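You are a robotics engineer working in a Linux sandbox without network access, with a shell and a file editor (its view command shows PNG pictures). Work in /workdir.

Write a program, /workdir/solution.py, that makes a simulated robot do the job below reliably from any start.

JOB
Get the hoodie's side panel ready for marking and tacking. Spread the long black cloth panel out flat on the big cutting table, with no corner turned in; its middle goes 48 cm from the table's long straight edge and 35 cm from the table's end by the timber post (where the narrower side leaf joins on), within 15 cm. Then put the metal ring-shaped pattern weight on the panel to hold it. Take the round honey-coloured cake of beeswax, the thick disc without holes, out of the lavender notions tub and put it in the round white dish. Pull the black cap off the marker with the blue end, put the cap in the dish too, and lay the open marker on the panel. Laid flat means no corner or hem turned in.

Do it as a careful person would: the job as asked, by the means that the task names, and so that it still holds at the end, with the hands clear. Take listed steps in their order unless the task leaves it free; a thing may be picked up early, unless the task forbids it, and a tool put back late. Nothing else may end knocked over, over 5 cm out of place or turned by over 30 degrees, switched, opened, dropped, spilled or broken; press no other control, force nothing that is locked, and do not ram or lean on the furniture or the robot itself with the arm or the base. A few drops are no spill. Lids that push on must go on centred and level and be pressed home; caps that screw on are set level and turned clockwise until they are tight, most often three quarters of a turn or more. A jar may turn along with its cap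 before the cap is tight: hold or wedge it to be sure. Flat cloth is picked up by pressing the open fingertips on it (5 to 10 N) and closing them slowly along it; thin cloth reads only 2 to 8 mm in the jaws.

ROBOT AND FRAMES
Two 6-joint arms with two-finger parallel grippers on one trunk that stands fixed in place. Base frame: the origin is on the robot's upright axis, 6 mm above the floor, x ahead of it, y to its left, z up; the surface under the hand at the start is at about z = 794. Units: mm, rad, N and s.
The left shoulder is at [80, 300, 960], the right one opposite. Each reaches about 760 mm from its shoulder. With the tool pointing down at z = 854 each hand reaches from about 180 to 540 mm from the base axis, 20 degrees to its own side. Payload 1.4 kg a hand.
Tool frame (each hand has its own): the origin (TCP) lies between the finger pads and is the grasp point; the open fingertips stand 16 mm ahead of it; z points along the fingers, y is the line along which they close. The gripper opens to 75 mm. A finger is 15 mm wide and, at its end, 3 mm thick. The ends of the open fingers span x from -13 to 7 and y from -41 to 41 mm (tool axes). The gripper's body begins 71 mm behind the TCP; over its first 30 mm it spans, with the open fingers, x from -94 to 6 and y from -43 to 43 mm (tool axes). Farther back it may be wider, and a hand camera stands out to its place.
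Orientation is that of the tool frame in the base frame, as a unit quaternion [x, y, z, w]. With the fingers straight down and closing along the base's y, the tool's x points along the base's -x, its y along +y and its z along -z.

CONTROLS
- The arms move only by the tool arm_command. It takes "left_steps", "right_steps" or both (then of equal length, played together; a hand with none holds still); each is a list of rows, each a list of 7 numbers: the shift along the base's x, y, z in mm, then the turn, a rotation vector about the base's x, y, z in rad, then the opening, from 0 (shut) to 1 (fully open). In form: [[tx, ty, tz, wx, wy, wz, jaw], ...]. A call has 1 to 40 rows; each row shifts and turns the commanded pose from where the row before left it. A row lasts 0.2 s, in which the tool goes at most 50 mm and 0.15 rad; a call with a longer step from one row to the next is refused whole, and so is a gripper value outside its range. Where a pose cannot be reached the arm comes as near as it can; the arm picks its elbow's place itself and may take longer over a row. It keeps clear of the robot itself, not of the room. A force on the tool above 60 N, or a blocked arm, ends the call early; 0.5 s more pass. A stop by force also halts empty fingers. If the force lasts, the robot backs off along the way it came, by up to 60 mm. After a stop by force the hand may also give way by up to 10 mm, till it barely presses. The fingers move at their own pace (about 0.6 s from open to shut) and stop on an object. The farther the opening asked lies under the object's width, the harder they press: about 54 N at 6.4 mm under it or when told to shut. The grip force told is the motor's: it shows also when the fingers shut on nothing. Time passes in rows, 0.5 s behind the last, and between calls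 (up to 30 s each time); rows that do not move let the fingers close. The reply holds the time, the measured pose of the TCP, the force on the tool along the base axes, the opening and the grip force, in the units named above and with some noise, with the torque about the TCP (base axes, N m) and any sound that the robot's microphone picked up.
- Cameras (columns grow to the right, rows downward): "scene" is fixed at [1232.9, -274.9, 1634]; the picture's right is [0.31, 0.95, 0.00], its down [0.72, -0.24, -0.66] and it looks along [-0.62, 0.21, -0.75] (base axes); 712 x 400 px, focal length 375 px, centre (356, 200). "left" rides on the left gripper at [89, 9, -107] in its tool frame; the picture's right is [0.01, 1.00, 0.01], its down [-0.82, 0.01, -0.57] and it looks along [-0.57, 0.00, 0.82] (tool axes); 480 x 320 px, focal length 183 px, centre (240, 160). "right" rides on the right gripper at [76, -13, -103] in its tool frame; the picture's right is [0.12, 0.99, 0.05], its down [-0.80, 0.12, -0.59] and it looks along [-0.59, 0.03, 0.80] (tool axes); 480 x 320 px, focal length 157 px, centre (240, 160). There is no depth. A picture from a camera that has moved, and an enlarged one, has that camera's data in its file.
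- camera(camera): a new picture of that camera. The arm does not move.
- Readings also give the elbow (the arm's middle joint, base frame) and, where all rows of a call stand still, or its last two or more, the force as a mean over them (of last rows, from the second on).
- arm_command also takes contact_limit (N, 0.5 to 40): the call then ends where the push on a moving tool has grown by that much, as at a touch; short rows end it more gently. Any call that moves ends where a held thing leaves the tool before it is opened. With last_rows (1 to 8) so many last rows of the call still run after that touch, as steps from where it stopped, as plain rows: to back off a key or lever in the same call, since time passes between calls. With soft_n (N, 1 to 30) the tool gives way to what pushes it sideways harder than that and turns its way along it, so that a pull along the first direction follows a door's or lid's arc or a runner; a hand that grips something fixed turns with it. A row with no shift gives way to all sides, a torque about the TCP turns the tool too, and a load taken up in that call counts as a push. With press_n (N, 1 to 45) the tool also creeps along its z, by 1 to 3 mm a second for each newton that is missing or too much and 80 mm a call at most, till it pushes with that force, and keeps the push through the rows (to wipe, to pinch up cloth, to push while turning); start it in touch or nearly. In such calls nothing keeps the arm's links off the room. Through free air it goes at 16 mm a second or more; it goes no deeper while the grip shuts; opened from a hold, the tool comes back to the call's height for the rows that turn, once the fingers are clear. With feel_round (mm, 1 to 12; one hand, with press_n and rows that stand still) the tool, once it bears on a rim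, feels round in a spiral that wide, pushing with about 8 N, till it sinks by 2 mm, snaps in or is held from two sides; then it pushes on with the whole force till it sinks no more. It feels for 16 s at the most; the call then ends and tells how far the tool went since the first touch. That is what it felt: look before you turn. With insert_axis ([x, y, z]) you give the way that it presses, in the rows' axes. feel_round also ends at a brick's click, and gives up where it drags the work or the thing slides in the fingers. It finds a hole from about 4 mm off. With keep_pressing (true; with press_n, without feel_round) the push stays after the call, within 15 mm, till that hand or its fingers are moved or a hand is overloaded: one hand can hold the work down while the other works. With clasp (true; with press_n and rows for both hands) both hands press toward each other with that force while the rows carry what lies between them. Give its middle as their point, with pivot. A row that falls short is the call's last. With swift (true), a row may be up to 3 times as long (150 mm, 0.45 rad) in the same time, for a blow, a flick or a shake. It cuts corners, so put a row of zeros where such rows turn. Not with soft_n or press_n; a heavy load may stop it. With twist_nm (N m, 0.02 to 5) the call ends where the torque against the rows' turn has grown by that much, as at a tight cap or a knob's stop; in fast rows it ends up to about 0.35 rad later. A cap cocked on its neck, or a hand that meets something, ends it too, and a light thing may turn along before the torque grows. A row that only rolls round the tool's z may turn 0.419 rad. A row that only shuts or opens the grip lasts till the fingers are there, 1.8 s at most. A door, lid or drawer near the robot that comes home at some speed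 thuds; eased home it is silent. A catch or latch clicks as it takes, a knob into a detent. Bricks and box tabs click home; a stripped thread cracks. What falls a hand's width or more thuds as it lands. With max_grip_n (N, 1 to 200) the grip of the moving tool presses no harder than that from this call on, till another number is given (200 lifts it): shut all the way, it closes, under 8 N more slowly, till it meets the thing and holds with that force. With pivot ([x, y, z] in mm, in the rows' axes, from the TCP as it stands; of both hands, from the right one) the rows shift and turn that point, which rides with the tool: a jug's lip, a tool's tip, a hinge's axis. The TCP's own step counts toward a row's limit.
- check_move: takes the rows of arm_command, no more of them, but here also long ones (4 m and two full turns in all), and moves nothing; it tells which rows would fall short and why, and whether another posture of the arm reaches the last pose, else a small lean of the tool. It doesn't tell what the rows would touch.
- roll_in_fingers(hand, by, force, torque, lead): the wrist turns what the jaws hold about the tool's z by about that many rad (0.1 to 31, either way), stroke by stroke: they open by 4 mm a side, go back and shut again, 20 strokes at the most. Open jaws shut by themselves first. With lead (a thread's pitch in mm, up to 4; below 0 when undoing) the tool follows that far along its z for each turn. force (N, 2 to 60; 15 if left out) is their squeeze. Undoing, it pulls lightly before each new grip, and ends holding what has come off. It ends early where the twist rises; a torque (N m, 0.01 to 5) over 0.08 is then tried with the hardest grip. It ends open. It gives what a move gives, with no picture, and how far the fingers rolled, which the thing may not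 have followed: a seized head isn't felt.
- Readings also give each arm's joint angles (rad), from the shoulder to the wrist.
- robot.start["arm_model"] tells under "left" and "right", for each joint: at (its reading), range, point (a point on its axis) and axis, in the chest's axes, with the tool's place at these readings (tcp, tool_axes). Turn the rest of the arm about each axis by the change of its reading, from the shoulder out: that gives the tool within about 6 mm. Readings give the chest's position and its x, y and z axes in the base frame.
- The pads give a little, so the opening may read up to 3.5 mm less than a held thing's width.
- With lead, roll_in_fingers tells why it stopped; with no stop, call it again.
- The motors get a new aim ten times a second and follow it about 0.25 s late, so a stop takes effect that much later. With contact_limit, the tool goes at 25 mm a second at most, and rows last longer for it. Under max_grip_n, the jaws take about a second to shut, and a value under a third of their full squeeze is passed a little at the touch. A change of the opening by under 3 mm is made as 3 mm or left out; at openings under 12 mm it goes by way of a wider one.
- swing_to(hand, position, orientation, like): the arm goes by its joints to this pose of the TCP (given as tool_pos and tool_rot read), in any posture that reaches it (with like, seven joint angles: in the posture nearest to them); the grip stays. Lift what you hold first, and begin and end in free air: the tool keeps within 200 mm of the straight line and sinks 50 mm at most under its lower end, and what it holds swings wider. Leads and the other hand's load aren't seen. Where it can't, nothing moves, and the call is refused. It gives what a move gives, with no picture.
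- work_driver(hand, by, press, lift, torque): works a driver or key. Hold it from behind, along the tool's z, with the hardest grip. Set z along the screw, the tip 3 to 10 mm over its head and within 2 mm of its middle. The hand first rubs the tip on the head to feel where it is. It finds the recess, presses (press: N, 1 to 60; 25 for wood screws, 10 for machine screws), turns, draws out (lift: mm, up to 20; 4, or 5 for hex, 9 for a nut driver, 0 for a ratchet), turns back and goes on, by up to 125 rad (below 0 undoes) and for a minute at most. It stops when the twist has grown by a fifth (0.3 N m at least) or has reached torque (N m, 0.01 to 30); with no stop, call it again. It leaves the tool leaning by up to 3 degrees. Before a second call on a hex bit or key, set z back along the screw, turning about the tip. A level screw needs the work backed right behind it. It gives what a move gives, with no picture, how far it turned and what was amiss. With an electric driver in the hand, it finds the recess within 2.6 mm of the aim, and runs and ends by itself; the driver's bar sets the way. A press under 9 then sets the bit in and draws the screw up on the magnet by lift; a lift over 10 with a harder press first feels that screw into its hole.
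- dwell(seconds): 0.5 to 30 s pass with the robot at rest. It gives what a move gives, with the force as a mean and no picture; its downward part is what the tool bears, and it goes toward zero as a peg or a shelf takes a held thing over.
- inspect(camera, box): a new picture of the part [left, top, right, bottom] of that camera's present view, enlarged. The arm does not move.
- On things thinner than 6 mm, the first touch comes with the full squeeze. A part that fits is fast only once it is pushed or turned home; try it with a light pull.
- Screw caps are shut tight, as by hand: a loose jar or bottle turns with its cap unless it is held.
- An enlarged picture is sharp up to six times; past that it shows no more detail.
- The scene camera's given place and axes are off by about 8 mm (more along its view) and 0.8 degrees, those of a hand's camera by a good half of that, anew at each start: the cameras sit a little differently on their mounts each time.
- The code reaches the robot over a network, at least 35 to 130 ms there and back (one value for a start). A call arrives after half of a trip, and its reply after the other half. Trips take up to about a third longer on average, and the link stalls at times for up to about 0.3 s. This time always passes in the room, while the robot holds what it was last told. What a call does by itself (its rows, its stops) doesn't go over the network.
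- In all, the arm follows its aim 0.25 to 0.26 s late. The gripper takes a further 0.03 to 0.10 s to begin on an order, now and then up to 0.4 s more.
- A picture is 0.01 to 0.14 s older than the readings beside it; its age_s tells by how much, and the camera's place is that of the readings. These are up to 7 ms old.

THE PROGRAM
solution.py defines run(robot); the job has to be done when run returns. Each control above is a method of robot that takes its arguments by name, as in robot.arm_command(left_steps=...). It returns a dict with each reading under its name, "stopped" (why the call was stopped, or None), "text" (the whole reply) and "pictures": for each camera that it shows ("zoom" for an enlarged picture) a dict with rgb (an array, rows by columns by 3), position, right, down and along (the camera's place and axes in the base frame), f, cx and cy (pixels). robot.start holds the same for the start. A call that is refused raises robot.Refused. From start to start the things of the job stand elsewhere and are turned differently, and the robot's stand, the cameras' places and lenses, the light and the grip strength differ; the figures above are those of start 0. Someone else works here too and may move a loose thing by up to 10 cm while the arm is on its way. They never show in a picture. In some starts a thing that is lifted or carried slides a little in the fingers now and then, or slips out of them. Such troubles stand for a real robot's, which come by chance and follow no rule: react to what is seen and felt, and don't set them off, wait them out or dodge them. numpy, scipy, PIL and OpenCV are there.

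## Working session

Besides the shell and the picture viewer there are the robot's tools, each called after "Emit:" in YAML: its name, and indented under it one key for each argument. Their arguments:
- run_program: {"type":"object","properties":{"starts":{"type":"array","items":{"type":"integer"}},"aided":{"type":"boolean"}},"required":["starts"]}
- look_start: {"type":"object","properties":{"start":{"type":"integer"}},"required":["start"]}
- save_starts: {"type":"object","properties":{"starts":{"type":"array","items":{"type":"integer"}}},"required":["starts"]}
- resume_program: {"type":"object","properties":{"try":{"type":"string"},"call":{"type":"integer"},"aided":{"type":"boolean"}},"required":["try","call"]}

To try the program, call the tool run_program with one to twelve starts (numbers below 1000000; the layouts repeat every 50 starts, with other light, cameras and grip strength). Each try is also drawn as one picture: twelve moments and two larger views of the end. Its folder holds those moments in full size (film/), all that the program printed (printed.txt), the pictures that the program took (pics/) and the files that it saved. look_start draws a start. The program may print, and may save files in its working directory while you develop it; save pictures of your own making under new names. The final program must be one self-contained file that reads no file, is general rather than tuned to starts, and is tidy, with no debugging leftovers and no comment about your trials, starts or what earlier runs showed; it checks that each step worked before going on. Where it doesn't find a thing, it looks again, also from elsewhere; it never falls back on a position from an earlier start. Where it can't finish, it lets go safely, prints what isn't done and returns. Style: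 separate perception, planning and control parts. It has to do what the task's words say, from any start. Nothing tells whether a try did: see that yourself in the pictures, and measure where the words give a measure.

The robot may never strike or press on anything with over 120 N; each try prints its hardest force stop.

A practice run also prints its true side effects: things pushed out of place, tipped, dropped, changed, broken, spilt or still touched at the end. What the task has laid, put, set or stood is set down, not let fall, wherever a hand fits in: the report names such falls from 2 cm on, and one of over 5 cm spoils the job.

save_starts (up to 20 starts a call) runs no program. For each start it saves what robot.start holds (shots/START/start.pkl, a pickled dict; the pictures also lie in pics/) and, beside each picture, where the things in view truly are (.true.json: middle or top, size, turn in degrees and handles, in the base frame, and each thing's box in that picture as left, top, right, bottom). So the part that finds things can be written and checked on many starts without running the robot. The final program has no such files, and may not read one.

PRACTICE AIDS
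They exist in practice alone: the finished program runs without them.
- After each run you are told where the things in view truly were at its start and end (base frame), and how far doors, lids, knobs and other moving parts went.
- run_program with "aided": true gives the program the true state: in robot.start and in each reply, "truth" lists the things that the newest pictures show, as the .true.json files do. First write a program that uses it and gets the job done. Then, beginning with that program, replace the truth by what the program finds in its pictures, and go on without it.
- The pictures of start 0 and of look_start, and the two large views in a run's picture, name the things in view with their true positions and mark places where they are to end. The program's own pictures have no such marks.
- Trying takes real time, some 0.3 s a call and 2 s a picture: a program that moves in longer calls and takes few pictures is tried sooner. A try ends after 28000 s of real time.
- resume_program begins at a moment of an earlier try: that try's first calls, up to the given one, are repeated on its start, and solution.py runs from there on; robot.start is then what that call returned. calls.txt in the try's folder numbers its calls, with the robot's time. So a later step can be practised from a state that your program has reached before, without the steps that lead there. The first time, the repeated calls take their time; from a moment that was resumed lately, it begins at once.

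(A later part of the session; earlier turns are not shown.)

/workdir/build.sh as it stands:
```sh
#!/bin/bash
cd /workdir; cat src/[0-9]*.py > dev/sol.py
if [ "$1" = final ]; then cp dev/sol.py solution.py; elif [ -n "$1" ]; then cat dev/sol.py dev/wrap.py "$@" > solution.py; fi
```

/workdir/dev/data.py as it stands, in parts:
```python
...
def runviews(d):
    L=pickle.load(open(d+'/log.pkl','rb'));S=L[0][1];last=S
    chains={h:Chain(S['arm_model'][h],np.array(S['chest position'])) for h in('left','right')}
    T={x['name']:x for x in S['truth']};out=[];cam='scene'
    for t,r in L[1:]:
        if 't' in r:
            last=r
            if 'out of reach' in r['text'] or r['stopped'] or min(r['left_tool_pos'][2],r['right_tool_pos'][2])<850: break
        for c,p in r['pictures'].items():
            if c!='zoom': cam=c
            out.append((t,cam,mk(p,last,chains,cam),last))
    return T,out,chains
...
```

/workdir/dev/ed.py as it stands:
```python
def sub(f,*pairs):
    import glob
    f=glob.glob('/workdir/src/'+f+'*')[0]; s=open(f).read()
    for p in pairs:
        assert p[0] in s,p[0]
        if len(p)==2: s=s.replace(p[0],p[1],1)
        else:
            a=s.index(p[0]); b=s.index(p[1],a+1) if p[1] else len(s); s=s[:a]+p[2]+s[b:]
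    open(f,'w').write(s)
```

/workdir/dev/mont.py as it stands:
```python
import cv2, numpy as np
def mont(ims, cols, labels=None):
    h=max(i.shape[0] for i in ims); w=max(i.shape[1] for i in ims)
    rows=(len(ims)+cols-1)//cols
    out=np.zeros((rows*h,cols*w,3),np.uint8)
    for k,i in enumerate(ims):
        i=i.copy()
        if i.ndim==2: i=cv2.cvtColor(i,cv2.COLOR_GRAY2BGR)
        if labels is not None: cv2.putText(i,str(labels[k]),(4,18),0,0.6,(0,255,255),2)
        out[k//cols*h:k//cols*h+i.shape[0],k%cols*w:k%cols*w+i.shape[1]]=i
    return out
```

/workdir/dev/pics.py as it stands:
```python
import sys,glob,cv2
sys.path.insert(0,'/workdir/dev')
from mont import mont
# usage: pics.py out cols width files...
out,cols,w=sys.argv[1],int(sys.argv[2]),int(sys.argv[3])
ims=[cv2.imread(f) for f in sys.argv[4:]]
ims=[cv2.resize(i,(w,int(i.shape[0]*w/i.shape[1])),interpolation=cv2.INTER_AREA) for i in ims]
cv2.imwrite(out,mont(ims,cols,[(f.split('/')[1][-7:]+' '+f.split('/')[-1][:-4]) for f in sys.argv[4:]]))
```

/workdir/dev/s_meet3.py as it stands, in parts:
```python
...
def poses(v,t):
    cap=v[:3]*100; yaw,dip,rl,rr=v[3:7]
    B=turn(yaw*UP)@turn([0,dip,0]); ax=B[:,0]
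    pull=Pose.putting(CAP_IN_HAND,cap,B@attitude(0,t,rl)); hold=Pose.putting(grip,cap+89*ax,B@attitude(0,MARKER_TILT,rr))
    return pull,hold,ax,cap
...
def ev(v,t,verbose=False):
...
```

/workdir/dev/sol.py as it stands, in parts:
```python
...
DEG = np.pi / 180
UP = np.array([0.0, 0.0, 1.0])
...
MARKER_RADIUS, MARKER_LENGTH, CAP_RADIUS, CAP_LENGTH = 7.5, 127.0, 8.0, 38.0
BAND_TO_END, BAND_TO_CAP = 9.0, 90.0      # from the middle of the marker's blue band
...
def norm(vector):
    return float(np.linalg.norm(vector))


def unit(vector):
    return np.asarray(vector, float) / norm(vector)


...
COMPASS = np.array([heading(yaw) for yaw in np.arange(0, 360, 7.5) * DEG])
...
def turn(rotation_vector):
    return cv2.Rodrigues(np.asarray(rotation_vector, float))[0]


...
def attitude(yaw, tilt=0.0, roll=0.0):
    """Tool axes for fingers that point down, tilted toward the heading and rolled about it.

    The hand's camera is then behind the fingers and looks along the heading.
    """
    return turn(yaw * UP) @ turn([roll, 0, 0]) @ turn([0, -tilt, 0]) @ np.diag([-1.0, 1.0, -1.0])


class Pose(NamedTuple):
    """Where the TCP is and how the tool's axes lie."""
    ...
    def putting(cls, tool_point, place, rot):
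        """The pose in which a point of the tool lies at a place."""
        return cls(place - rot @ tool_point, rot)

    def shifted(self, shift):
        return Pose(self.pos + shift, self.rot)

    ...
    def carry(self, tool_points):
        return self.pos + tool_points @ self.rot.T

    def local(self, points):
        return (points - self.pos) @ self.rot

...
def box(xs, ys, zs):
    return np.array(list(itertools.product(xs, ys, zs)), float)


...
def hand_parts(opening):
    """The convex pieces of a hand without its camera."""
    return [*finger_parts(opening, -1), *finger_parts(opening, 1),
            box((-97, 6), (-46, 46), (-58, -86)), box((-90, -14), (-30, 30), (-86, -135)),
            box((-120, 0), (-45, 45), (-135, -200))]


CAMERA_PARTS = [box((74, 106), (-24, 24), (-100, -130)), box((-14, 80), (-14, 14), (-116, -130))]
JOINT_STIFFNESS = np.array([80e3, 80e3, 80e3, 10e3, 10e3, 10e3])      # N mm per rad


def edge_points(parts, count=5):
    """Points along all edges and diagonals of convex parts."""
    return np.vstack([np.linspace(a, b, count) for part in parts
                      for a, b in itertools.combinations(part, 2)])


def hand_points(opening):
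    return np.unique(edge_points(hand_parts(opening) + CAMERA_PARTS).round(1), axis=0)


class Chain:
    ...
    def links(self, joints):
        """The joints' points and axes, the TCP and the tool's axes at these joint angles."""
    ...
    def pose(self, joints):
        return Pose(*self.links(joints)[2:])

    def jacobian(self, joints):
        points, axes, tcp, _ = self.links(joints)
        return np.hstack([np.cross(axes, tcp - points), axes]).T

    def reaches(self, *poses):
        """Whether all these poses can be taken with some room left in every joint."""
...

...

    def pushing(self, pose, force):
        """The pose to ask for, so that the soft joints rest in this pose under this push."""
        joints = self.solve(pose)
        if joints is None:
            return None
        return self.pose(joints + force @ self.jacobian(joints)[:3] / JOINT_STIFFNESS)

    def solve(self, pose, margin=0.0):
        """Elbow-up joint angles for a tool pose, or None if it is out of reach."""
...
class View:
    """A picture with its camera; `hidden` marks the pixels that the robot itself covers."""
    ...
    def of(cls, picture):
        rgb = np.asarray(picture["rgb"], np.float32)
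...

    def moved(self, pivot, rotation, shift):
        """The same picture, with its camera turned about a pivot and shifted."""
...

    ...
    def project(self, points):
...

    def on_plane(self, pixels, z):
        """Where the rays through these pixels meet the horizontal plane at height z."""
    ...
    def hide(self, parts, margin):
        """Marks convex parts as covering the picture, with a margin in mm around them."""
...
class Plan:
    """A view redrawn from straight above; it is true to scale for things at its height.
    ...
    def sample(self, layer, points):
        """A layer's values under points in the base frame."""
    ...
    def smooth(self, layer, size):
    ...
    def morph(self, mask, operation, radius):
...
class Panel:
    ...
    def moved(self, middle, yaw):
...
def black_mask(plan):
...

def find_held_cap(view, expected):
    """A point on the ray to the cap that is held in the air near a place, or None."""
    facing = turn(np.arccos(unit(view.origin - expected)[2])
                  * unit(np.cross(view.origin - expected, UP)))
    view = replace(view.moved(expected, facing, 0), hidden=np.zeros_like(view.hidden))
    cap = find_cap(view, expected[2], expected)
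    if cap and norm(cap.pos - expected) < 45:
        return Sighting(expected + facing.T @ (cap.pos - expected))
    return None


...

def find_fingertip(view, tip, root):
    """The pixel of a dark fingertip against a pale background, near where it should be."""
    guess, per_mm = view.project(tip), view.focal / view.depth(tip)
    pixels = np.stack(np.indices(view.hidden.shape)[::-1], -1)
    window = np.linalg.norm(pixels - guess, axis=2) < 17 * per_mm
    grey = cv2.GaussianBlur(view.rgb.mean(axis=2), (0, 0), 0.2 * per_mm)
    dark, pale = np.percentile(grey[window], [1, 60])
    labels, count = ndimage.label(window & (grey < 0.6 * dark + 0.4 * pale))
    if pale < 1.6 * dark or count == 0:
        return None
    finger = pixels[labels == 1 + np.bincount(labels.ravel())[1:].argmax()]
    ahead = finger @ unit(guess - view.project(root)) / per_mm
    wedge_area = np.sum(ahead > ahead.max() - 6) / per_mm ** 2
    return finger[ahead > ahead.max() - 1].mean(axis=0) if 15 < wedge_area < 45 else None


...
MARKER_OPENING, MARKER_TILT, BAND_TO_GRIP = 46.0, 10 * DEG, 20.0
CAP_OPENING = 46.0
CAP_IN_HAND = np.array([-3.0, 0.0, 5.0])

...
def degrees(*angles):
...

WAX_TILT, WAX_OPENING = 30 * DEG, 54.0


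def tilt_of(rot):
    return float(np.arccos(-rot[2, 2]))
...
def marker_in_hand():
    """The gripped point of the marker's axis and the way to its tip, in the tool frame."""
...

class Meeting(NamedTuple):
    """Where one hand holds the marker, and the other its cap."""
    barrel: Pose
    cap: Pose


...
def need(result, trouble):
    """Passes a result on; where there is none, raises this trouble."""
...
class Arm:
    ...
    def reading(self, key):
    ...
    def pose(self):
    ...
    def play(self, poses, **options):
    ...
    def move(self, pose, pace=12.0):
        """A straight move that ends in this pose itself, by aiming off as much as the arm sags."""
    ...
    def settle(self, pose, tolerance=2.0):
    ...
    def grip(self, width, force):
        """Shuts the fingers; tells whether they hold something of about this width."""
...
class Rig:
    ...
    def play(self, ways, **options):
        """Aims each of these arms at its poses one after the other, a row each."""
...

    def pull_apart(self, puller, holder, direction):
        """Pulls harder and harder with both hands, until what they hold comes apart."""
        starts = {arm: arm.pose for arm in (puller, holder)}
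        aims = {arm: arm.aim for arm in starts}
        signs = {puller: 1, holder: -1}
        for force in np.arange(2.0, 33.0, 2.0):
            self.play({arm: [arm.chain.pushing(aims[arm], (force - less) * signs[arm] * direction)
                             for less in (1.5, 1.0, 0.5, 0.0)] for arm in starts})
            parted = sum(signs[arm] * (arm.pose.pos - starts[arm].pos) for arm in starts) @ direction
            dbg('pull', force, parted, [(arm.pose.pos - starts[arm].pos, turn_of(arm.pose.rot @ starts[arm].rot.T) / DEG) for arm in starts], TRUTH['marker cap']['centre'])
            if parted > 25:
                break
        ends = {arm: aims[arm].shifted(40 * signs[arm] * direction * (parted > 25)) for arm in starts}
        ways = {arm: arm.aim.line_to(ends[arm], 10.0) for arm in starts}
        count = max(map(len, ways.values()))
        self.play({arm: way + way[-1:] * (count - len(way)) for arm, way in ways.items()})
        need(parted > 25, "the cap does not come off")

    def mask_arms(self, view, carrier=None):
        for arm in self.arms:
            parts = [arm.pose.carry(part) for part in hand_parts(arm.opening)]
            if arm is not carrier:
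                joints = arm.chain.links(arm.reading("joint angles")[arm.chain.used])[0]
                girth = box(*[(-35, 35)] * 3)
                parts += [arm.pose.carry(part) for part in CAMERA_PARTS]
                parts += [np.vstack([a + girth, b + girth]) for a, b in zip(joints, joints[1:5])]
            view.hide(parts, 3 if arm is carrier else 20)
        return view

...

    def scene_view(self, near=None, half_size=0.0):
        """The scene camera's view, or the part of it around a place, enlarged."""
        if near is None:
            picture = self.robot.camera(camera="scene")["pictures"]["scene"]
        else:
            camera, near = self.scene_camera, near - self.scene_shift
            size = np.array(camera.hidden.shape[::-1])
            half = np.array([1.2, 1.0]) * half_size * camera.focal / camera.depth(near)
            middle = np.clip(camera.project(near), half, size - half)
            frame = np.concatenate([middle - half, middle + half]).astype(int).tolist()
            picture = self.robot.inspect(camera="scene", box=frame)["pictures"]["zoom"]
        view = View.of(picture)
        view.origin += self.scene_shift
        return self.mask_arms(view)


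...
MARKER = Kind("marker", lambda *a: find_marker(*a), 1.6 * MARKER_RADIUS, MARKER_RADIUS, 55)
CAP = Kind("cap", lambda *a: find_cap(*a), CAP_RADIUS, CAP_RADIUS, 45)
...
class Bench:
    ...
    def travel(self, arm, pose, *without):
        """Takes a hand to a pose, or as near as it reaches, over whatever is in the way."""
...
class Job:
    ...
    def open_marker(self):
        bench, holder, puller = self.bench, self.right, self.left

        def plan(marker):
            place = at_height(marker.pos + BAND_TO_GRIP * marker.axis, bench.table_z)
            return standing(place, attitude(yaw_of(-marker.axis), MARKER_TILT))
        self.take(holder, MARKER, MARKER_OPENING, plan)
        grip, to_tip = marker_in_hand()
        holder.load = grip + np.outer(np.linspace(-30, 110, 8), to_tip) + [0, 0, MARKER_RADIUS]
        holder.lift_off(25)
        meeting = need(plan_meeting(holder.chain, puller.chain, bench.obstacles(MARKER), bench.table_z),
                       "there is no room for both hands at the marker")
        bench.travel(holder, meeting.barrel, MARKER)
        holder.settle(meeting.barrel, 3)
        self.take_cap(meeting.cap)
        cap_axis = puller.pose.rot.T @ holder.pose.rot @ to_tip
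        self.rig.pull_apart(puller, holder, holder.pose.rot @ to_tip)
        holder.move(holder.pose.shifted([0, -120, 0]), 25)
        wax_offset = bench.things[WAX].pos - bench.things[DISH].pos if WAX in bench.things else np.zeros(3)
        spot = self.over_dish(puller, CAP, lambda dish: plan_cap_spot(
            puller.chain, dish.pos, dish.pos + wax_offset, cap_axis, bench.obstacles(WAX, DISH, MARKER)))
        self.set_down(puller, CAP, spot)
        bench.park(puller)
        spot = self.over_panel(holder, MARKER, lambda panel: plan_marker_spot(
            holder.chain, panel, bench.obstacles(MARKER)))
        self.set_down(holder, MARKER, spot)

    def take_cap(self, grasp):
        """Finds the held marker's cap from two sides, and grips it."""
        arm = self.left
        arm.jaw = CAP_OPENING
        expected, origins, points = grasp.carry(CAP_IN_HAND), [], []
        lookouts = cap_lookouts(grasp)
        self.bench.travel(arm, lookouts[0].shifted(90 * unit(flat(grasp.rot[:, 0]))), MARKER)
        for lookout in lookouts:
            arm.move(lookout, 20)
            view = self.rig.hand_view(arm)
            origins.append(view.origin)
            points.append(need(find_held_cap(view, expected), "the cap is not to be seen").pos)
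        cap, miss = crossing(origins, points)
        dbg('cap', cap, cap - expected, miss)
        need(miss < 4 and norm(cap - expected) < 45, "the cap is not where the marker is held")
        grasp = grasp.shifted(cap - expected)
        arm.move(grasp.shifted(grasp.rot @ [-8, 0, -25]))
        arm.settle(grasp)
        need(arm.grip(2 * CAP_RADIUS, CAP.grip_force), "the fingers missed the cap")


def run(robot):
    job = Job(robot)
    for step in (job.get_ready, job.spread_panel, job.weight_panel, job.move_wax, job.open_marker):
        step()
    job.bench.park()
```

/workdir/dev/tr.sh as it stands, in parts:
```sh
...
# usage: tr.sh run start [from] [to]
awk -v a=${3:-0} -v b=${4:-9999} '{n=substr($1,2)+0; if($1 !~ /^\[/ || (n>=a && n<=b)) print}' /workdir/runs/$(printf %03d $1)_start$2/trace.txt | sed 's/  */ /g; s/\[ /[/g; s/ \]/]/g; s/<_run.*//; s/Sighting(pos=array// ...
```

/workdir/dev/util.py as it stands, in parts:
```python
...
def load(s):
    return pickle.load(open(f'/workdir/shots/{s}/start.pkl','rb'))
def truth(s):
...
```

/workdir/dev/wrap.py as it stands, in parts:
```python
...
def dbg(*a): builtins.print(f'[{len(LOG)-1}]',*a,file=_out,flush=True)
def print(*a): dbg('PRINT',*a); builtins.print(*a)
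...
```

```bash
cd /workdir && cat > /tmp/e.py <<'E'
import sys; sys.path.insert(0,'/workdir/dev')
from ed import sub
sub('10',('''    def pushing(self''','''    def strength(self, pose, direction):
        """The greatest force with which the hand can push that way from this pose."""
        give = direction @ self.jacobian(self.solve(pose))[:3] / JOINT_STIFFNESS
        return JOINT_GIVE / abs(give).max()

    def pushing(self'''),
('''N mm per rad
''','''N mm per rad
JOINT_GIVE = 0.46                         # a joint much farther behind its aim counts as blocked
'''))
sub('30',('def find_held_cap','def find_fingertip','''def find_held_cap(views, expected, axis):
    """The middle of the cap that is held in the air near a place, from several views; or None.

    It is the place at which the cap's outline has black inside and pale outside in all of them.
    """
    places = expected + box(*[np.arange(-39, 40, 1.5)] * 3)
    across = unit(np.cross(axis, UP))
    rim = CAP_RADIUS * COMPASS[:, :2] @ [across, np.cross(axis, across)]
    ends = np.vstack([expected + rim + end * CAP_LENGTH / 2 * axis for end in (-1, 1)])
    scores = np.zeros(len(places))
    for view in views:
        way = unit(view.origin - expected)
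        facing = turn(np.arccos(way[2]) * unit(np.cross(way, UP)))
        turned = view.moved(expected, facing, 0)
        plan = Plan(turned, expected, 80, 1.0)
        shape = np.zeros(plan.seen.shape, np.uint8)
        cells = plan.cells(turned.on_plane(view.project(ends), expected[2]))
        cv2.fillConvexPoly(shape, cv2.convexHull(cells[:, ::-1].round().astype(np.int32)), 1)
        around = plan.morph(shape, cv2.MORPH_DILATE, 6) & (shape == 0)
        dark = (black_mask(plan) | ~plan.seen).astype(np.float32)
        fit = cv2.filter2D(dark, -1, shape / shape.sum() - around / around.sum())
        scores += plan.sample(plan.smooth(fit, 1.5), turned.on_plane(view.project(places), expected[2]))
    dbg('held cap', scores.max() / len(views), places[scores.argmax()] - expected)
    return places[scores.argmax()] if scores.max() > 0.45 * len(views) else None


'''))
sub('40',('class Meeting',None,'''class Meeting:
    """How the two hands meet at the marker: one holds the barrel, the other the cap.

    The hands lie over to either side, which keeps the pull's lever on the weak wrists short,
    and high enough for them to spring apart when the cap gives.
    """
    frame = turn(-33 * DEG * UP) @ turn([0, 15 * DEG, 0])
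    to_tip = -frame[:, 0]
    place = np.array([400.0, -210.0, 945.0])
    cap = Pose.putting(CAP_IN_HAND, place, frame @ attitude(0, CAP_TILT, -52 * DEG))
    barrel = Pose.putting(marker_in_hand()[0], place - GRIP_TO_CAP * to_tip,
                          frame @ attitude(0, MARKER_TILT, 63 * DEG))
    lookouts = np.array([[20, 55, 85], [0, 0, 70], [-15, 45, 30]]) @ turn(-33 * DEG * UP).T


'''),('''CAP_OPENING = 46.0
''','''CAP_OPENING, CAP_TILT = 46.0, 45 * DEG
GRIP_TO_CAP = BAND_TO_CAP + CAP_LENGTH / 2 - BAND_TO_GRIP
WAX_OPENING, WAX_TILT = 54.0, 30 * DEG
'''),('''WAX_TILT, WAX_OPENING = 30 * DEG, 54.0


''',''))
sub('50',('    def pull_apart','    def mask_arms','''    def pull_apart(self, puller, holder, direction):
        """Pulls harder and harder with both hands; tells whether what they hold has come apart."""
        pulls = {puller: direction, holder: -direction}
        aims = {arm: arm.aim for arm in pulls}
        span = (puller.pose.pos - holder.pose.pos) @ direction
        most = min(arm.chain.strength(aims[arm], direction) for arm in pulls)

        def ramp(first, last):
            self.play({arm: [arm.chain.pushing(aims[arm], force * pull)
                             for force in most * np.linspace(first, last, 13)[1:]]
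                       for arm, pull in pulls.items()})

        for first, last in itertools.pairwise((0, 0.4, 0.5, 0.6, 0.7, 0.8, 0.9, 1)):
            ramp(first, last)
            dbg('pull', last * most, (puller.pose.pos - holder.pose.pos) @ direction - span)
            if (puller.pose.pos - holder.pose.pos) @ direction > span + 50:
                return True
        ramp(1, 0)
        return False

'''))
sub('60',('        meeting = need(plan_meeting','        wax_offset','''        bench.travel(holder, Meeting.barrel, MARKER)
        holder.settle(Meeting.barrel, 3)
        self.take_cap()
        cap_axis = Meeting.to_tip @ Meeting.cap.rot
        need(self.rig.pull_apart(puller, holder, Meeting.to_tip), "the cap does not come off")
'''),('    def take_cap','def run(','''    def take_cap(self):
        """Finds the held marker's cap from several sides, and grips it."""
        arm, views = self.left, []
        arm.jaw = CAP_OPENING
        lookouts = [Meeting.cap.shifted(shift) for shift in Meeting.lookouts]
        self.bench.travel(arm, lookouts[0].shifted([-30, 90, 0]), MARKER)
        for lookout in lookouts:
            arm.move(lookout, 20)
            views.append(self.rig.hand_view(arm, mask_other=False))
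        cap = find_held_cap(views, Meeting.place, Meeting.to_tip)
        need(cap is not None, "the cap is not to be seen on the held marker")
        grasp = Meeting.cap.shifted(cap - Meeting.place + 3 * Meeting.to_tip)
        arm.move(grasp.shifted(grasp.rot @ [-14, 0, -25]))
        arm.settle(grasp)
        need(arm.grip(2 * CAP_RADIUS, CAP.grip_force), "the fingers missed the cap")
        self.rig.scene_view(arm.pose.pos, 80)
        self.rig.robot.inspect(camera='left', box=[140, 120, 340, 300])


'''))
sub('50',('    def mask_arms','    def scene_view','''    def mask_arms(self, view, arms, carrier=None):
        for arm in arms:
            parts = [arm.pose.carry(part) for part in hand_parts(arm.opening)]
            if arm is not carrier:
                joints = arm.chain.links(arm.reading("joint angles")[arm.chain.used])[0]
                girth = box(*[(-35, 35)] * 3)
                parts += [arm.pose.carry(part) for part in CAMERA_PARTS]
                parts += [np.vstack([a + girth, b + girth]) for a, b in zip(joints, joints[1:5])]
            view.hide(parts, 3 if arm is carrier else 20)
        return view

    def hand_view(self, arm, mask_other=True):
        view = View.of(self.robot.camera(camera=arm.name)["pictures"][arm.name])
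        if arm.camera_shift is not None:
            view.origin += arm.pose.rot @ arm.camera_shift
        return self.mask_arms(view, self.arms if mask_other else [arm], arm)

'''),('return self.mask_arms(view)','return self.mask_arms(view, self.arms)'))
E
python3 /tmp/e.py && python3 --version && ./build.sh dev/none.py && python3 -c "
import sys; sys.path.insert(0,'dev'); import sol; print(sol.Meeting.cap)"
```

```text
Python 3.13.15
Pose(pos=array([ 396.21336549, -206.21214267,  947.30511083]), rot=array([[-0.970796  ,  0.16426457,  0.1748493 ],
       [-0.03395177,  0.62741748, -0.77794253],
       [-0.23749191, -0.76115994, -0.60351731]]))
```

Emit:
run_program:
  starts: [24,19,3]
  aided: true

```text
start 24: the program ran to its end; ended at 245 s after 171 calls; force stops 0; side effects: none; picture: runs/016_start24/film.png
truly, at the start (base frame, mm): black side panel middle [553.0, -351.0, 805.0], its own corners [[379.0, -307.0, 805.0], [388.0, -419.0, 805.0], [724.0, -389.0, 805.0], [715.0, -277.0, 805.0]], 100% lying open; left end of the cutting table top [770.0, -84.0, 803.0], turned -83.0 degrees; pattern weight middle [494.0, -192.0, 807.0], turned -96.0 degrees; cake of beeswax middle [485.0, 116.0, 815.0], turned -78.0 degrees; sorting dish top [484.0, -23.0, 810.0], turned -102.0 degrees; fabric marker middle [390.0, -233.0, 811.0], turned -84.0 degrees; spool of thread middle [368.0, 288.0, 832.0], turned -89.0 degrees; thread cone middle [391.0, 235.0, 852.0], turned -89.0 degrees; marker cap middle [336.0, -238.0, 811.0], turned -84.0 degrees; spare button middle [334.0, 212.0, 809.0], turned -89.0 degrees; spool of thread middle [417.0, 296.0, 832.0], turned -89.0 degrees; spool of thread middle [430.0, 335.0, 832.0], turned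 -89.0 degrees; thimble middle [370.0, 187.0, 817.0], turned -89.0 degrees; spare button middle [340.0, 179.0, 808.0], turned -59.0 degrees; thread cone middle [480.0, 306.0, 852.0], turned -89.0 degrees; card of bias binding middle [457.0, 233.0, 812.0], turned -81.0 degrees
truly, at the end (base frame, mm): black side panel middle [655.0, -134.0, 805.0], its own corners [[526.0, -258.0, 805.0], [625.0, -310.0, 805.0], [776.0, -9.0, 805.0], [677.0, 42.0, 805.0]], 100% lying open; left end of the cutting table top [770.0, -84.0, 803.0], turned -83.0 degrees; pattern weight middle [665.0, -143.0, 810.0], turned -95.0 degrees; cake of beeswax middle [496.0, -15.0, 818.0], turned -67.0 degrees; sorting dish top [488.0, -6.0, 810.0], turned -96.0 degrees; fabric marker middle [615.0, -218.0, 813.0], turned 9.0 degrees; spool of thread middle [368.0, 288.0, 832.0], turned -89.0 degrees; spool of thread middle [430.0, 335.0, 832.0], turned -89.0 degrees; spool of thread middle [417.0, 296.0, 832.0], turned -89.0 degrees; spool of thread middle [487.0, 353.0, 832.0], turned -89.0 degrees; thread cone middle [391.0, 235.0, 852.0], turned -89.0 degrees; thread cone middle [480.0, 306.0, 852.0], turned -89.0 degrees; spare button middle [334.0, 212.0, 809.0], turned -89.0 degrees; thimble middle [370.0, 187.0, 817.0], turned -89.0 degrees; card of bias binding middle [457.0, 233.0, 812.0], turned -81.0 degrees; reel of ribbon middle [545.0, 334.0, 814.0], turned -89.0 degrees

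start 19: the program ran to its end; ended at 247 s after 173 calls; force stops 0; side effects: none; picture: runs/016_start19/film.png
truly, at the start (base frame, mm): black side panel middle [407.0, -540.0, 794.0], its own corners [[248.0, -459.0, 794.0], [231.0, -569.0, 794.0], [565.0, -615.0, 794.0], [582.0, -504.0, 794.0]], 100% lying open; left end of the cutting table top [678.0, -328.0, 793.0], turned -96.0 degrees; pattern weight middle [254.0, -257.0, 796.0], turned 121.0 degrees; cake of beeswax middle [438.0, -50.0, 804.0], turned -131.0 degrees; sorting dish top [389.0, -205.0, 799.0], turned -102.0 degrees; fabric marker middle [258.0, -394.0, 800.0], turned -110.0 degrees; marker cap middle [207.0, -375.0, 800.0], turned -110.0 degrees; spool of thread middle [407.0, 174.0, 821.0], turned -95.0 degrees; spool of thread middle [341.0, 133.0, 821.0], turned -95.0 degrees; spool of thread middle [390.0, 136.0, 821.0], turned -95.0 degrees; sorting dish middle [389.0, -205.0, 811.0], turned -102.0 degrees; spool of thread middle [466.0, 185.0, 821.0], turned -95.0 degrees; thread cone middle [454.0, 139.0, 841.0], turned -95.0 degrees; thread cone middle [358.0, 78.0, 841.0], turned -95.0 degrees; spare button middle [299.0, 62.0, 798.0], turned -95.0 degrees; reel of ribbon middle [521.0, 160.0, 803.0], turned -95.0 degrees
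truly, at the end (base frame, mm): black side panel middle [680.0, -348.0, 794.0], its own corners [[518.0, -273.0, 794.0], [505.0, -384.0, 794.0], [841.0, -415.0, 794.0], [852.0, -304.0, 794.0]], 100% lying open; left end of the cutting table top [678.0, -328.0, 793.0], turned -96.0 degrees; pattern weight middle [671.0, -335.0, 799.0], turned 55.0 degrees; cake of beeswax middle [406.0, -217.0, 807.0], turned -131.0 degrees; sorting dish top [404.0, -212.0, 799.0], turned -102.0 degrees; fabric marker middle [588.0, -311.0, 803.0], turned -65.0 degrees; spool of thread middle [409.0, 176.0, 821.0], turned -95.0 degrees; spool of thread middle [343.0, 134.0, 821.0], turned -95.0 degrees; spool of thread middle [469.0, 187.0, 821.0], turned -95.0 degrees; spool of thread middle [393.0, 138.0, 821.0], turned -95.0 degrees; thread cone middle [457.0, 141.0, 841.0], turned -95.0 degrees; thread cone middle [361.0, 80.0, 841.0], turned -95.0 degrees

start 3: the program ran to its end; ended at 189 s after 136 calls; force stops 0; side effects: marker blue is still touched; marker blue lies mostly off the cloth; picture: runs/016_start3/film.png
truly, at the start (base frame, mm): black side panel middle [477.0, -463.0, 801.0], its own corners [[311.0, -395.0, 801.0], [304.0, -507.0, 801.0], [640.0, -524.0, 801.0], [647.0, -413.0, 801.0]], 100% lying open; left end of the cutting table top [729.0, -229.0, 800.0], turned -91.0 degrees; pattern weight middle [473.0, -269.0, 804.0], turned -36.0 degrees; cake of beeswax middle [501.0, 29.0, 812.0], turned 86.0 degrees; sorting dish top [447.0, -137.0, 807.0], turned -88.0 degrees; fabric marker middle [332.0, -333.0, 807.0], turned -91.0 degrees; spool of thread middle [410.0, 236.0, 829.0], turned -79.0 degrees; spool of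 thread middle [463.0, 263.0, 829.0], turned -79.0 degrees; thread cone middle [464.0, 216.0, 849.0], turned -79.0 degrees; spool of thread middle [404.0, 195.0, 829.0], turned -79.0 degrees; spool of thread middle [357.0, 178.0, 829.0], turned -79.0 degrees; marker cap middle [278.0, -331.0, 807.0], turned -91.0 degrees; reel of ribbon middle [523.0, 254.0, 811.0], turned -79.0 degrees; thread cone middle [389.0, 130.0, 849.0], turned -79.0 degrees; sorting dish middle [447.0, -137.0, 818.0], turned -88.0 degrees; card of bias binding middle [454.0, 139.0, 809.0], turned -71.0 degrees
truly, at the end (base frame, mm): black side panel middle [683.0, -303.0, 801.0], its own corners [[507.0, -328.0, 801.0], [557.0, -428.0, 801.0], [854.0, -270.0, 801.0], [802.0, -171.0, 801.0]], 100% lying open; left end of the cutting table top [729.0, -229.0, 800.0], turned -91.0 degrees; pattern weight middle [671.0, -308.0, 806.0], turned -90.0 degrees; cake of beeswax middle [465.0, -146.0, 815.0], turned 67.0 degrees; sorting dish top [455.0, -141.0, 807.0], turned -88.0 degrees; fabric marker middle [445.0, -239.0, 935.0], turned -144.0 degrees; marker cap middle [402.0, -210.0, 952.0], turned -144.0 degrees; sorting dish middle [455.0, -141.0, 818.0], turned -88.0 degrees; big purple bead middle [459.0, 14.0, 812.0], turned -80.0 degrees; chalk pencil middle [481.0, -1.0, 808.0], turned 90.0 degrees; purple bead middle [468.0, 29.0, 809.0], turned -79.0 degrees; ribbed plastic tag middle [420.0, 47.0, 806.0], turned -104.0 degrees; purple bead middle [471.0, 43.0, 809.0], turned -79.0 degrees; spare button middle [348.0, 67.0, 805.0], turned -49.0 degrees; thimble middle [376.0, 79.0, 814.0], turned -79.0 degrees; thread cone middle [543.0, 67.0, 836.0], turned 57.0 degrees
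CRASH ^^^^^^^^^^^^^^^^^^^^^^^^^^^
  File "solution.py", line 954, in need
    raise Trouble(trouble)
<run_path>.Trouble: the cap is not to be seen on the held marker
```

```bash
cd /workdir && grep -h -E "held cap|pull |TEXT" runs/016_start{24,19,3}/trace.txt | cut -c1-80; for s in 24 19 3; do n=$(grep "held cap" runs/016_start$s/trace.txt | sed 's/\[\([0-9]*\)\].*/\1/'); ls runs/016_start$s/pics/*.png | tail -12 | xargs -n1 basename | tr '\n' ' '; echo; done
```

```text
[135] held cap 0.6123437066151646 [-3.  -7.5  1.5]
[144] pull 14.316640674010742 7.569517499850434
[145] pull 17.895800842513427 8.956598012865442
[146] pull 21.474961011016113 10.59342039419603
[147] pull 25.0541211795188 12.276967863287425
[148] TEXT ['heard: pop']
[148] pull 28.633281348021484 229.04283446586223
[140] held cap 0.557606196850887 [  0.  -33.    7.5]
[146] pull 14.157412555805175 7.197754721826456
[147] pull 17.69676569475647 8.669181263003125
[148] pull 21.23611883370776 10.407011901744866
[149] pull 24.775471972659055 11.854245102355478
[150] TEXT ['heard: pop']
[150] pull 28.31482511161035 220.9568206695268
[136] held cap 0.4158331123512875 [ 4.5 -1.5  0. ]
097_right.png 117_right.png 130_right.png 132_right.png 134_right.png 153_left.png 155_left.png 158_left.png 165_zoom.png 166_zoom.png 175_left.png 188_scene.png 
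121_right.png 124_right.png 136_right.png 138_right.png 140_right.png 159_left.png 161_left.png 163_left.png 168_zoom.png 169_zoom.png 177_left.png 190_scene.png 
075_scene.png 088_right.png 093_left.png 097_right.png 099_right.png 122_right.png 133_right.png 135_right.png 137_right.png 155_left.png 157_left.png 160_left.png 
```

View /workdir/runs/016_start24/film.png

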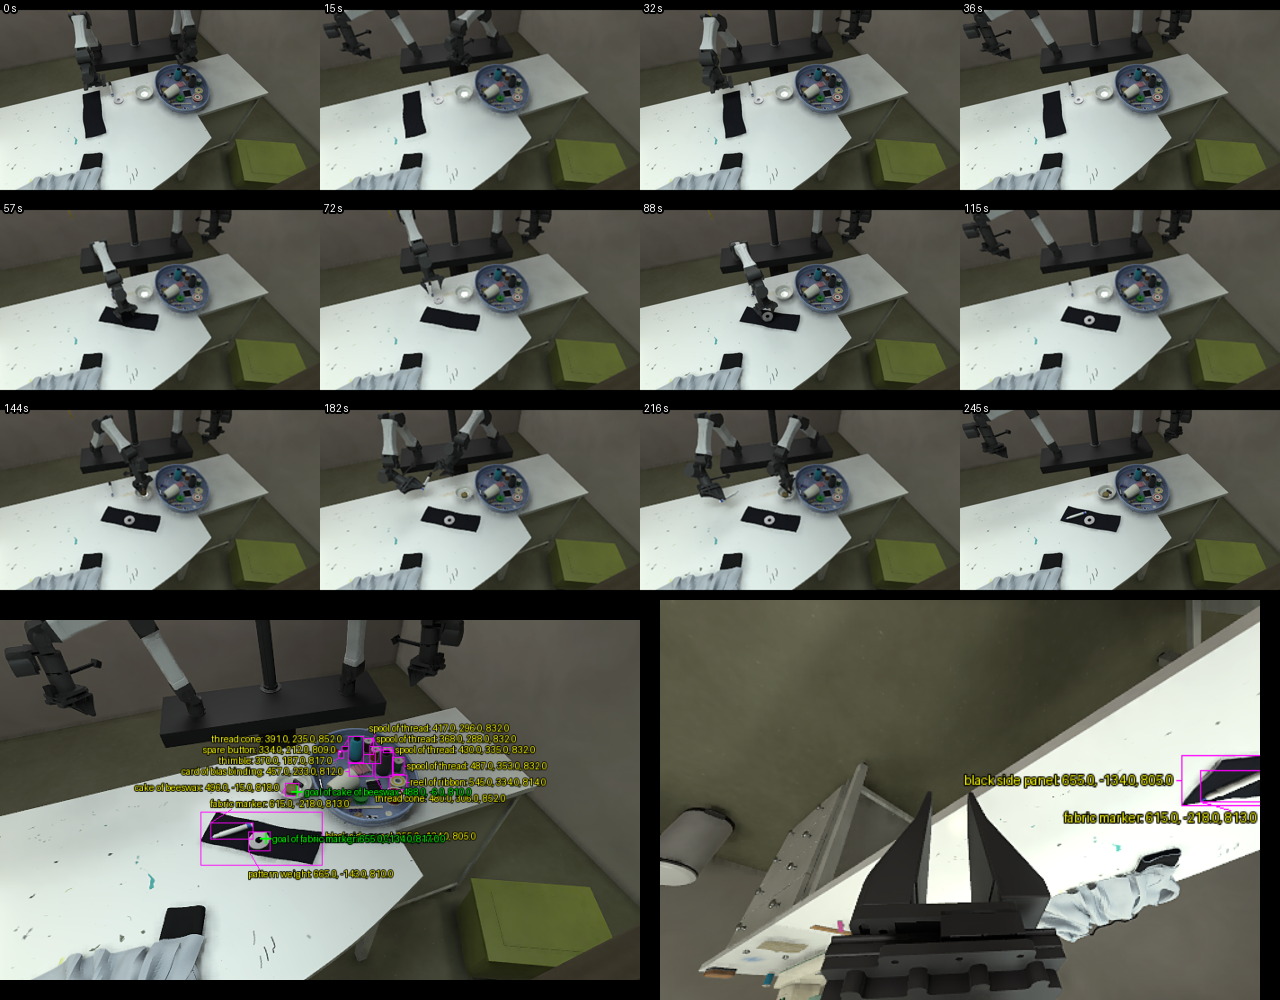

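```bash
cd /workdir && python3 dev/pics.py dev/o.png 4 400 runs/016_start24/pics/{153_left,155_left,158_left,165_zoom}.png runs/016_start19/pics/{159_left,161_left,163_left,168_zoom}.png runs/016_start3/pics/{155_left,157_left,160_left}.png runs/016_start19/pics/177_left.png
```

```text
(no output)
```

View /workdir/dev/o.png

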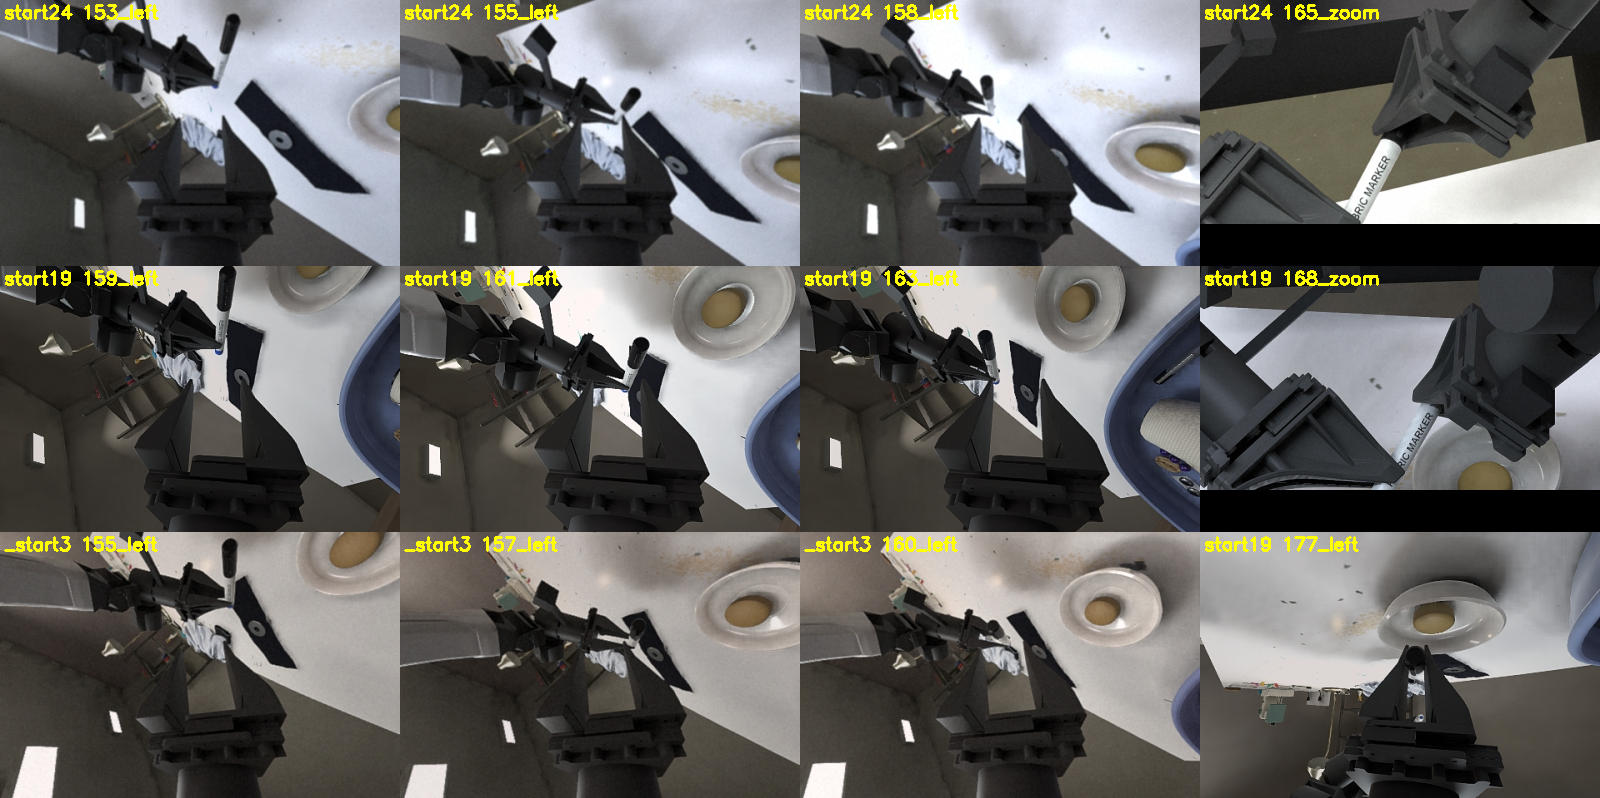

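```bash
cd /workdir && cat > dev/t_held.py <<'E'
import sys; sys.path.insert(0,'dev')
import pickle, numpy as np, re
import sol
from sol import *
from mont import mont
sol.dbg=print
np.set_printoptions(precision=1,suppress=True,linewidth=200)
ims=[]
for run in sys.argv[1:]:
    L=pickle.load(open(f'runs/{run}/log.pkl','rb'))
    sh=np.array(re.findall(r'find_camera_shift \[(.*)\]',open(f'runs/{run}/trace.txt').read())[0].split(),float)
    views=[]
    P=lambda r,h='left':Pose(np.array(r[h+'_tool_pos']),Rotation.from_quat(r[h+'_tool_rot']).as_matrix())
    for i,(tag,r) in enumerate(L):
        if tag.startswith('hand_view<take_cap') and 'left' in r['pictures']:
            v=View.of(r['pictures']['left']); p=P(L[i-1][1]); v.origin+=p.rot@sh; views.append(v)
            T={t['name']:t for t in r['truth']}
    print(run,'cam',p.local(v.origin),v.axes[:,2]@p.rot*10,v.focal,'shift',sh,'true',np.array(T['marker cap']['centre'])-Meeting.place, 'axis',unit(np.array(T['marker cap']['centre'])-T['fabric marker']['centre'])*100,Meeting.to_tip*100)
    c=find_held_cap(views,Meeting.place,Meeting.to_tip)
    if c is None: c=Meeting.place
    for v in views:
        im=cv2.resize(v.rgb[...,::-1].astype(np.uint8),None,fx=3,fy=3,interpolation=cv2.INTER_CUBIC)
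        ac=unit(np.cross(Meeting.to_tip,UP)); rim=8*COMPASS[:,:2]@[ac,np.cross(Meeting.to_tip,ac)]
        pts=np.vstack([c+rim+e*19*Meeting.to_tip for e in(-1,1)])
        cv2.polylines(im,[cv2.convexHull((v.project(pts)*3+1).astype(np.int32))],True,(0,255,0),1)
        im=cv2.copyMakeBorder(im,200,200,200,200,0); u,w=(v.project(c)*3+200).astype(int); ims.append(im[w-110:w+150,u-120:u+120])
cv2.imwrite('dev/o.png',mont(ims,6))
E
./build.sh; python3 dev/t_held.py 016_start24 016_start19
```

```text
016_start24 cam [  84.1    8.1 -102.4] [-6.5 -0.7  7.6] 154.6 shift [-0.1  3.3  4.1] true [-4. -1. -2.] axis [-82.5  51.3  23.8] [-81.   52.6  25.9]
held cap 0.6157366497034441 [-1.5 -9.   1.5]
016_start19 cam [  85.2    2.9 -106. ] [-6.4 -1.2  7.6] 182.2 shift [ 0.2 -2.2  1.4] true [-6. -8.  1.] axis [-84.9  48.   22.1] [-81.   52.6  25.9]
held cap 0.5587648233507521 [ -1.5 -31.5   9. ]
```

View /workdir/dev/o.png

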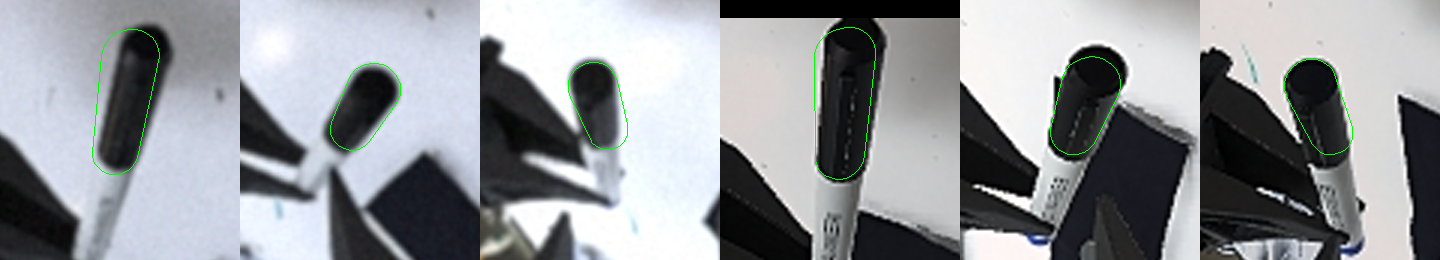

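```bash
cd /workdir && cat > dev/s_meet6.py <<'E'
from s_meet3 import *
M=Meeting; H=turn(-33*DEG*UP); cap=M.place; ax=-M.to_tip
A,B=hand_points(54),M.barrel.carry(edge_points(hand_parts(14)+CAMERA_PARTS,12))
mk=cap+np.outer(np.linspace(-19,118,30),ax)
cams=[]
for s in range(40):
    r=pickle.load(open(f'shots/{s}/start.pkl','rb')); p=Pose(np.array(r['left_tool_pos']),Rotation.from_quat(r['left_tool_rot']).as_matrix())
    cams.append(View.of(r['pictures']['left']).moved(p.pos,p.rot.T,-p.pos))
O=np.array([c.origin for c in cams]); print(O.mean(0),O.min(0),O.max(0))
for tilt,roll in((30,-52),(30,-40),(25,-45)):
  rot=M.frame@attitude(0,tilt*DEG,roll*DEG)
  for c in ((-130,75,90),(-100,80,125),(-65,35,150),(-55,55,150),(-90,25,145)):
    p=Pose.putting(O.mean(0),cap+H@c,rot); cam=p.carry(O.mean(0))
    rays=(B-cam)/np.linalg.norm(B-cam,axis=1)[:,None]
    sep=min(np.linalg.norm(rays-unit(c-cam),axis=1).min()*norm(cap-cam) for c in mk[:9])-8
    r=unit(cap-cam); rows=[v.project(p.local(mk[0]))[1] for v in cams]
    print(tilt,roll,c,L.reaches(p),(p.pos-M.cap.pos)@H//1,'gap',round(cKDTree(B).query(p.carry(A))[0].min()),'mk',round(cKDTree(mk).query(p.carry(A))[0].min()-8),'sep',round(sep),'land',(cap+r*(800-cap[2])/r[2])[:2].round(),'row',round(min(rows)))
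E
python3 dev/s_meet6.py
```

```text
[  83.44    8.33 -104.63] [  77.54    2.03 -107.78] [  89.5    14.74 -101.09]
30 -52 (-130, 75, 90) False [-11.  30.  32.] gap 72 mk 27 sep 1 land [ 510. -425.] row 99
30 -52 (-100, 80, 125) False [19. 35. 67.] gap 80 mk 48 sep 12 land [ 447. -351.] row 43
30 -52 (-65, 35, 150) False [ 54. -10.  92.] gap 52 mk 63 sep 21 land [ 434. -273.] row 4
30 -52 (-55, 55, 150) False [64. 10. 92.] gap 61 mk 67 sep 23 land [ 416. -284.] row -36
30 -52 (-90, 25, 145) False [ 29. -20.  87.] gap 47 mk 53 sep 15 land [ 462. -280.] row 61
30 -40 (-130, 75, 90) False [-13.  36.  24.] gap 81 mk 18 sep 1 land [ 510. -425.] row 104
30 -40 (-100, 80, 125) False [17. 41. 59.] gap 81 mk 53 sep 12 land [ 447. -351.] row 45
30 -40 (-65, 35, 150) False [52. -4. 84.] gap 48 mk 57 sep 21 land [ 434. -273.] row -6
30 -40 (-55, 55, 150) False [62. 16. 84.] gap 53 mk 65 sep 23 land [ 416. -284.] row -40
30 -40 (-90, 25, 145) False [ 27. -14.  79.] gap 38 mk 45 sep 15 land [ 462. -280.] row 49
25 -45 (-130, 75, 90) False [-19.  25.  21.] gap 73 mk 18 sep 1 land [ 510. -425.] row 119
25 -45 (-100, 80, 125) False [11. 30. 56.] gap 71 mk 40 sep 12 land [ 447. -351.] row 65
25 -45 (-65, 35, 150) False [ 46. -15.  81.] gap 47 mk 51 sep 21 land [ 434. -273.] row 24
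25 -45 (-55, 55, 150) False [56.  5. 81.] gap 50 mk 56 sep 23 land [ 416. -284.] row -7
25 -45 (-90, 25, 145) False [ 21. -25.  76.] gap 30 mk 42 sep 15 land [ 462. -280.] row 75
```

```bash
cd /workdir && cat > dev/s_meet6.py <<'E'
from s_meet3 import *
cams=[]
for s in range(40):
    r=pickle.load(open(f'shots/{s}/start.pkl','rb')); p=Pose(np.array(r['left_tool_pos']),Rotation.from_quat(r['left_tool_rot']).as_matrix())
    cams.append(View.of(r['pictures']['left']).moved(p.pos,p.rot.T,-p.pos))
O=np.array([c.origin for c in cams])
for x,y,yaw,rl,rr in ((3.9,-1.8,-30,-52,62),(3.85,-1.9,-32,-52,62)):
 t=45*DEG; v=np.r_[x,y,9.4,degrees(yaw,15,rl,rr)]; ev(v,t,True)
 pull,hold,ax,cap=poses(v,t); H=turn(yaw*DEG*UP); Fr=H@turn([0,15*DEG,0])
 A,B=hand_points(54),hold.carry(edge_points(hand_parts(14)+CAMERA_PARTS,12))
 mk=cap+np.outer(np.linspace(-19,118,30),ax)
 for tilt,roll in((36,-52),):
  rot=Fr@attitude(0,tilt*DEG,roll*DEG)
  for c in ((-120,95,90),(-100,60,130),(-105,10,140),(-115,-5,130)):
    p=Pose.putting(O.mean(0),cap+H@c,rot); cam=p.carry(O.mean(0))
    rays=(B-cam)/np.linalg.norm(B-cam,axis=1)[:,None]
    sep=min(np.linalg.norm(rays-unit(c-cam),axis=1).min()*norm(cap-cam) for c in mk[:9])-8
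    r=unit(cap-cam); rows=[v.project(p.local(mk[0]))[1] for v in cams]
    print(tilt,roll,c,L.reaches(p),L.reaches(p.shifted([10,-15,10])),(p.pos-pull.pos)//1,'gap',round(cKDTree(B).query(p.carry(A))[0].min()),'mk',round(cKDTree(mk).query(p.carry(A))[0].min()-8),'sep',round(sep),'land',(cap+r*(800-cap[2])/r[2])[:2].round(),'row',round(min(rows)))
E
python3 dev/s_meet6.py | sed 's/land.*ray.*//'
```

```text
t 45 cap [ 390. -180.  940.] ang [-30.  15. -52.  62.] gap 72 pen 84 
     136 [0.8  0.65 1.43 0.2  1.18 0.95] [ 0.09 -0.05  0.04  0.33 -0.36  0.  ] 921
     141 [-0.22  0.38  2.05  0.15  0.62  0.86] [-0.09  0.02 -0.07 -0.34  0.39  0.  ] 894
36 -52 (-120, 95, 90) True True [35. 49. 39.] gap 95 mk 53 sep 3 land [ 478. -401.] row 48
36 -52 (-100, 60, 130) True False [35.  9. 79.] gap 75 mk 52 sep 12 land [ 451. -290.] row 27
36 -52 (-105, 10, 140) False False [  5. -32.  89.] gap 43 mk 54 sep 12 land [ 476. -241.] row 73
36 -52 (-115, -5, 130) True False [-11. -40.  79.] gap 25 mk 48 sep 8 land [ 500. -237.] row 107
t 45 cap [ 385. -190.  940.] ang [-32.  15. -52.  62.] gap 72 pen 82 
     135 [0.82 0.68 1.38 0.22 1.17 0.94] [ 0.09 -0.05  0.04  0.33 -0.36  0.  ] 922
     140 [-0.26  0.36  2.09  0.14  0.62  0.85] [-0.09  0.02 -0.07 -0.34  0.39  0.  ] 894
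36 -52 (-120, 95, 90) True True [37. 48. 39.] gap 95 mk 53 sep 3 land [ 465. -414.] row 48
36 -52 (-100, 60, 130) False False [35.  8. 79.] gap 75 mk 52 sep 12 land [ 442. -302.] row 27
36 -52 (-105, 10, 140) False False [  4. -32.  89.] gap 43 mk 54 sep 12 land [ 469. -254.] row 73
36 -52 (-115, -5, 130) False False [-12. -40.  79.] gap 25 mk 48 sep 8 land [ 493. -251.] row 107
```

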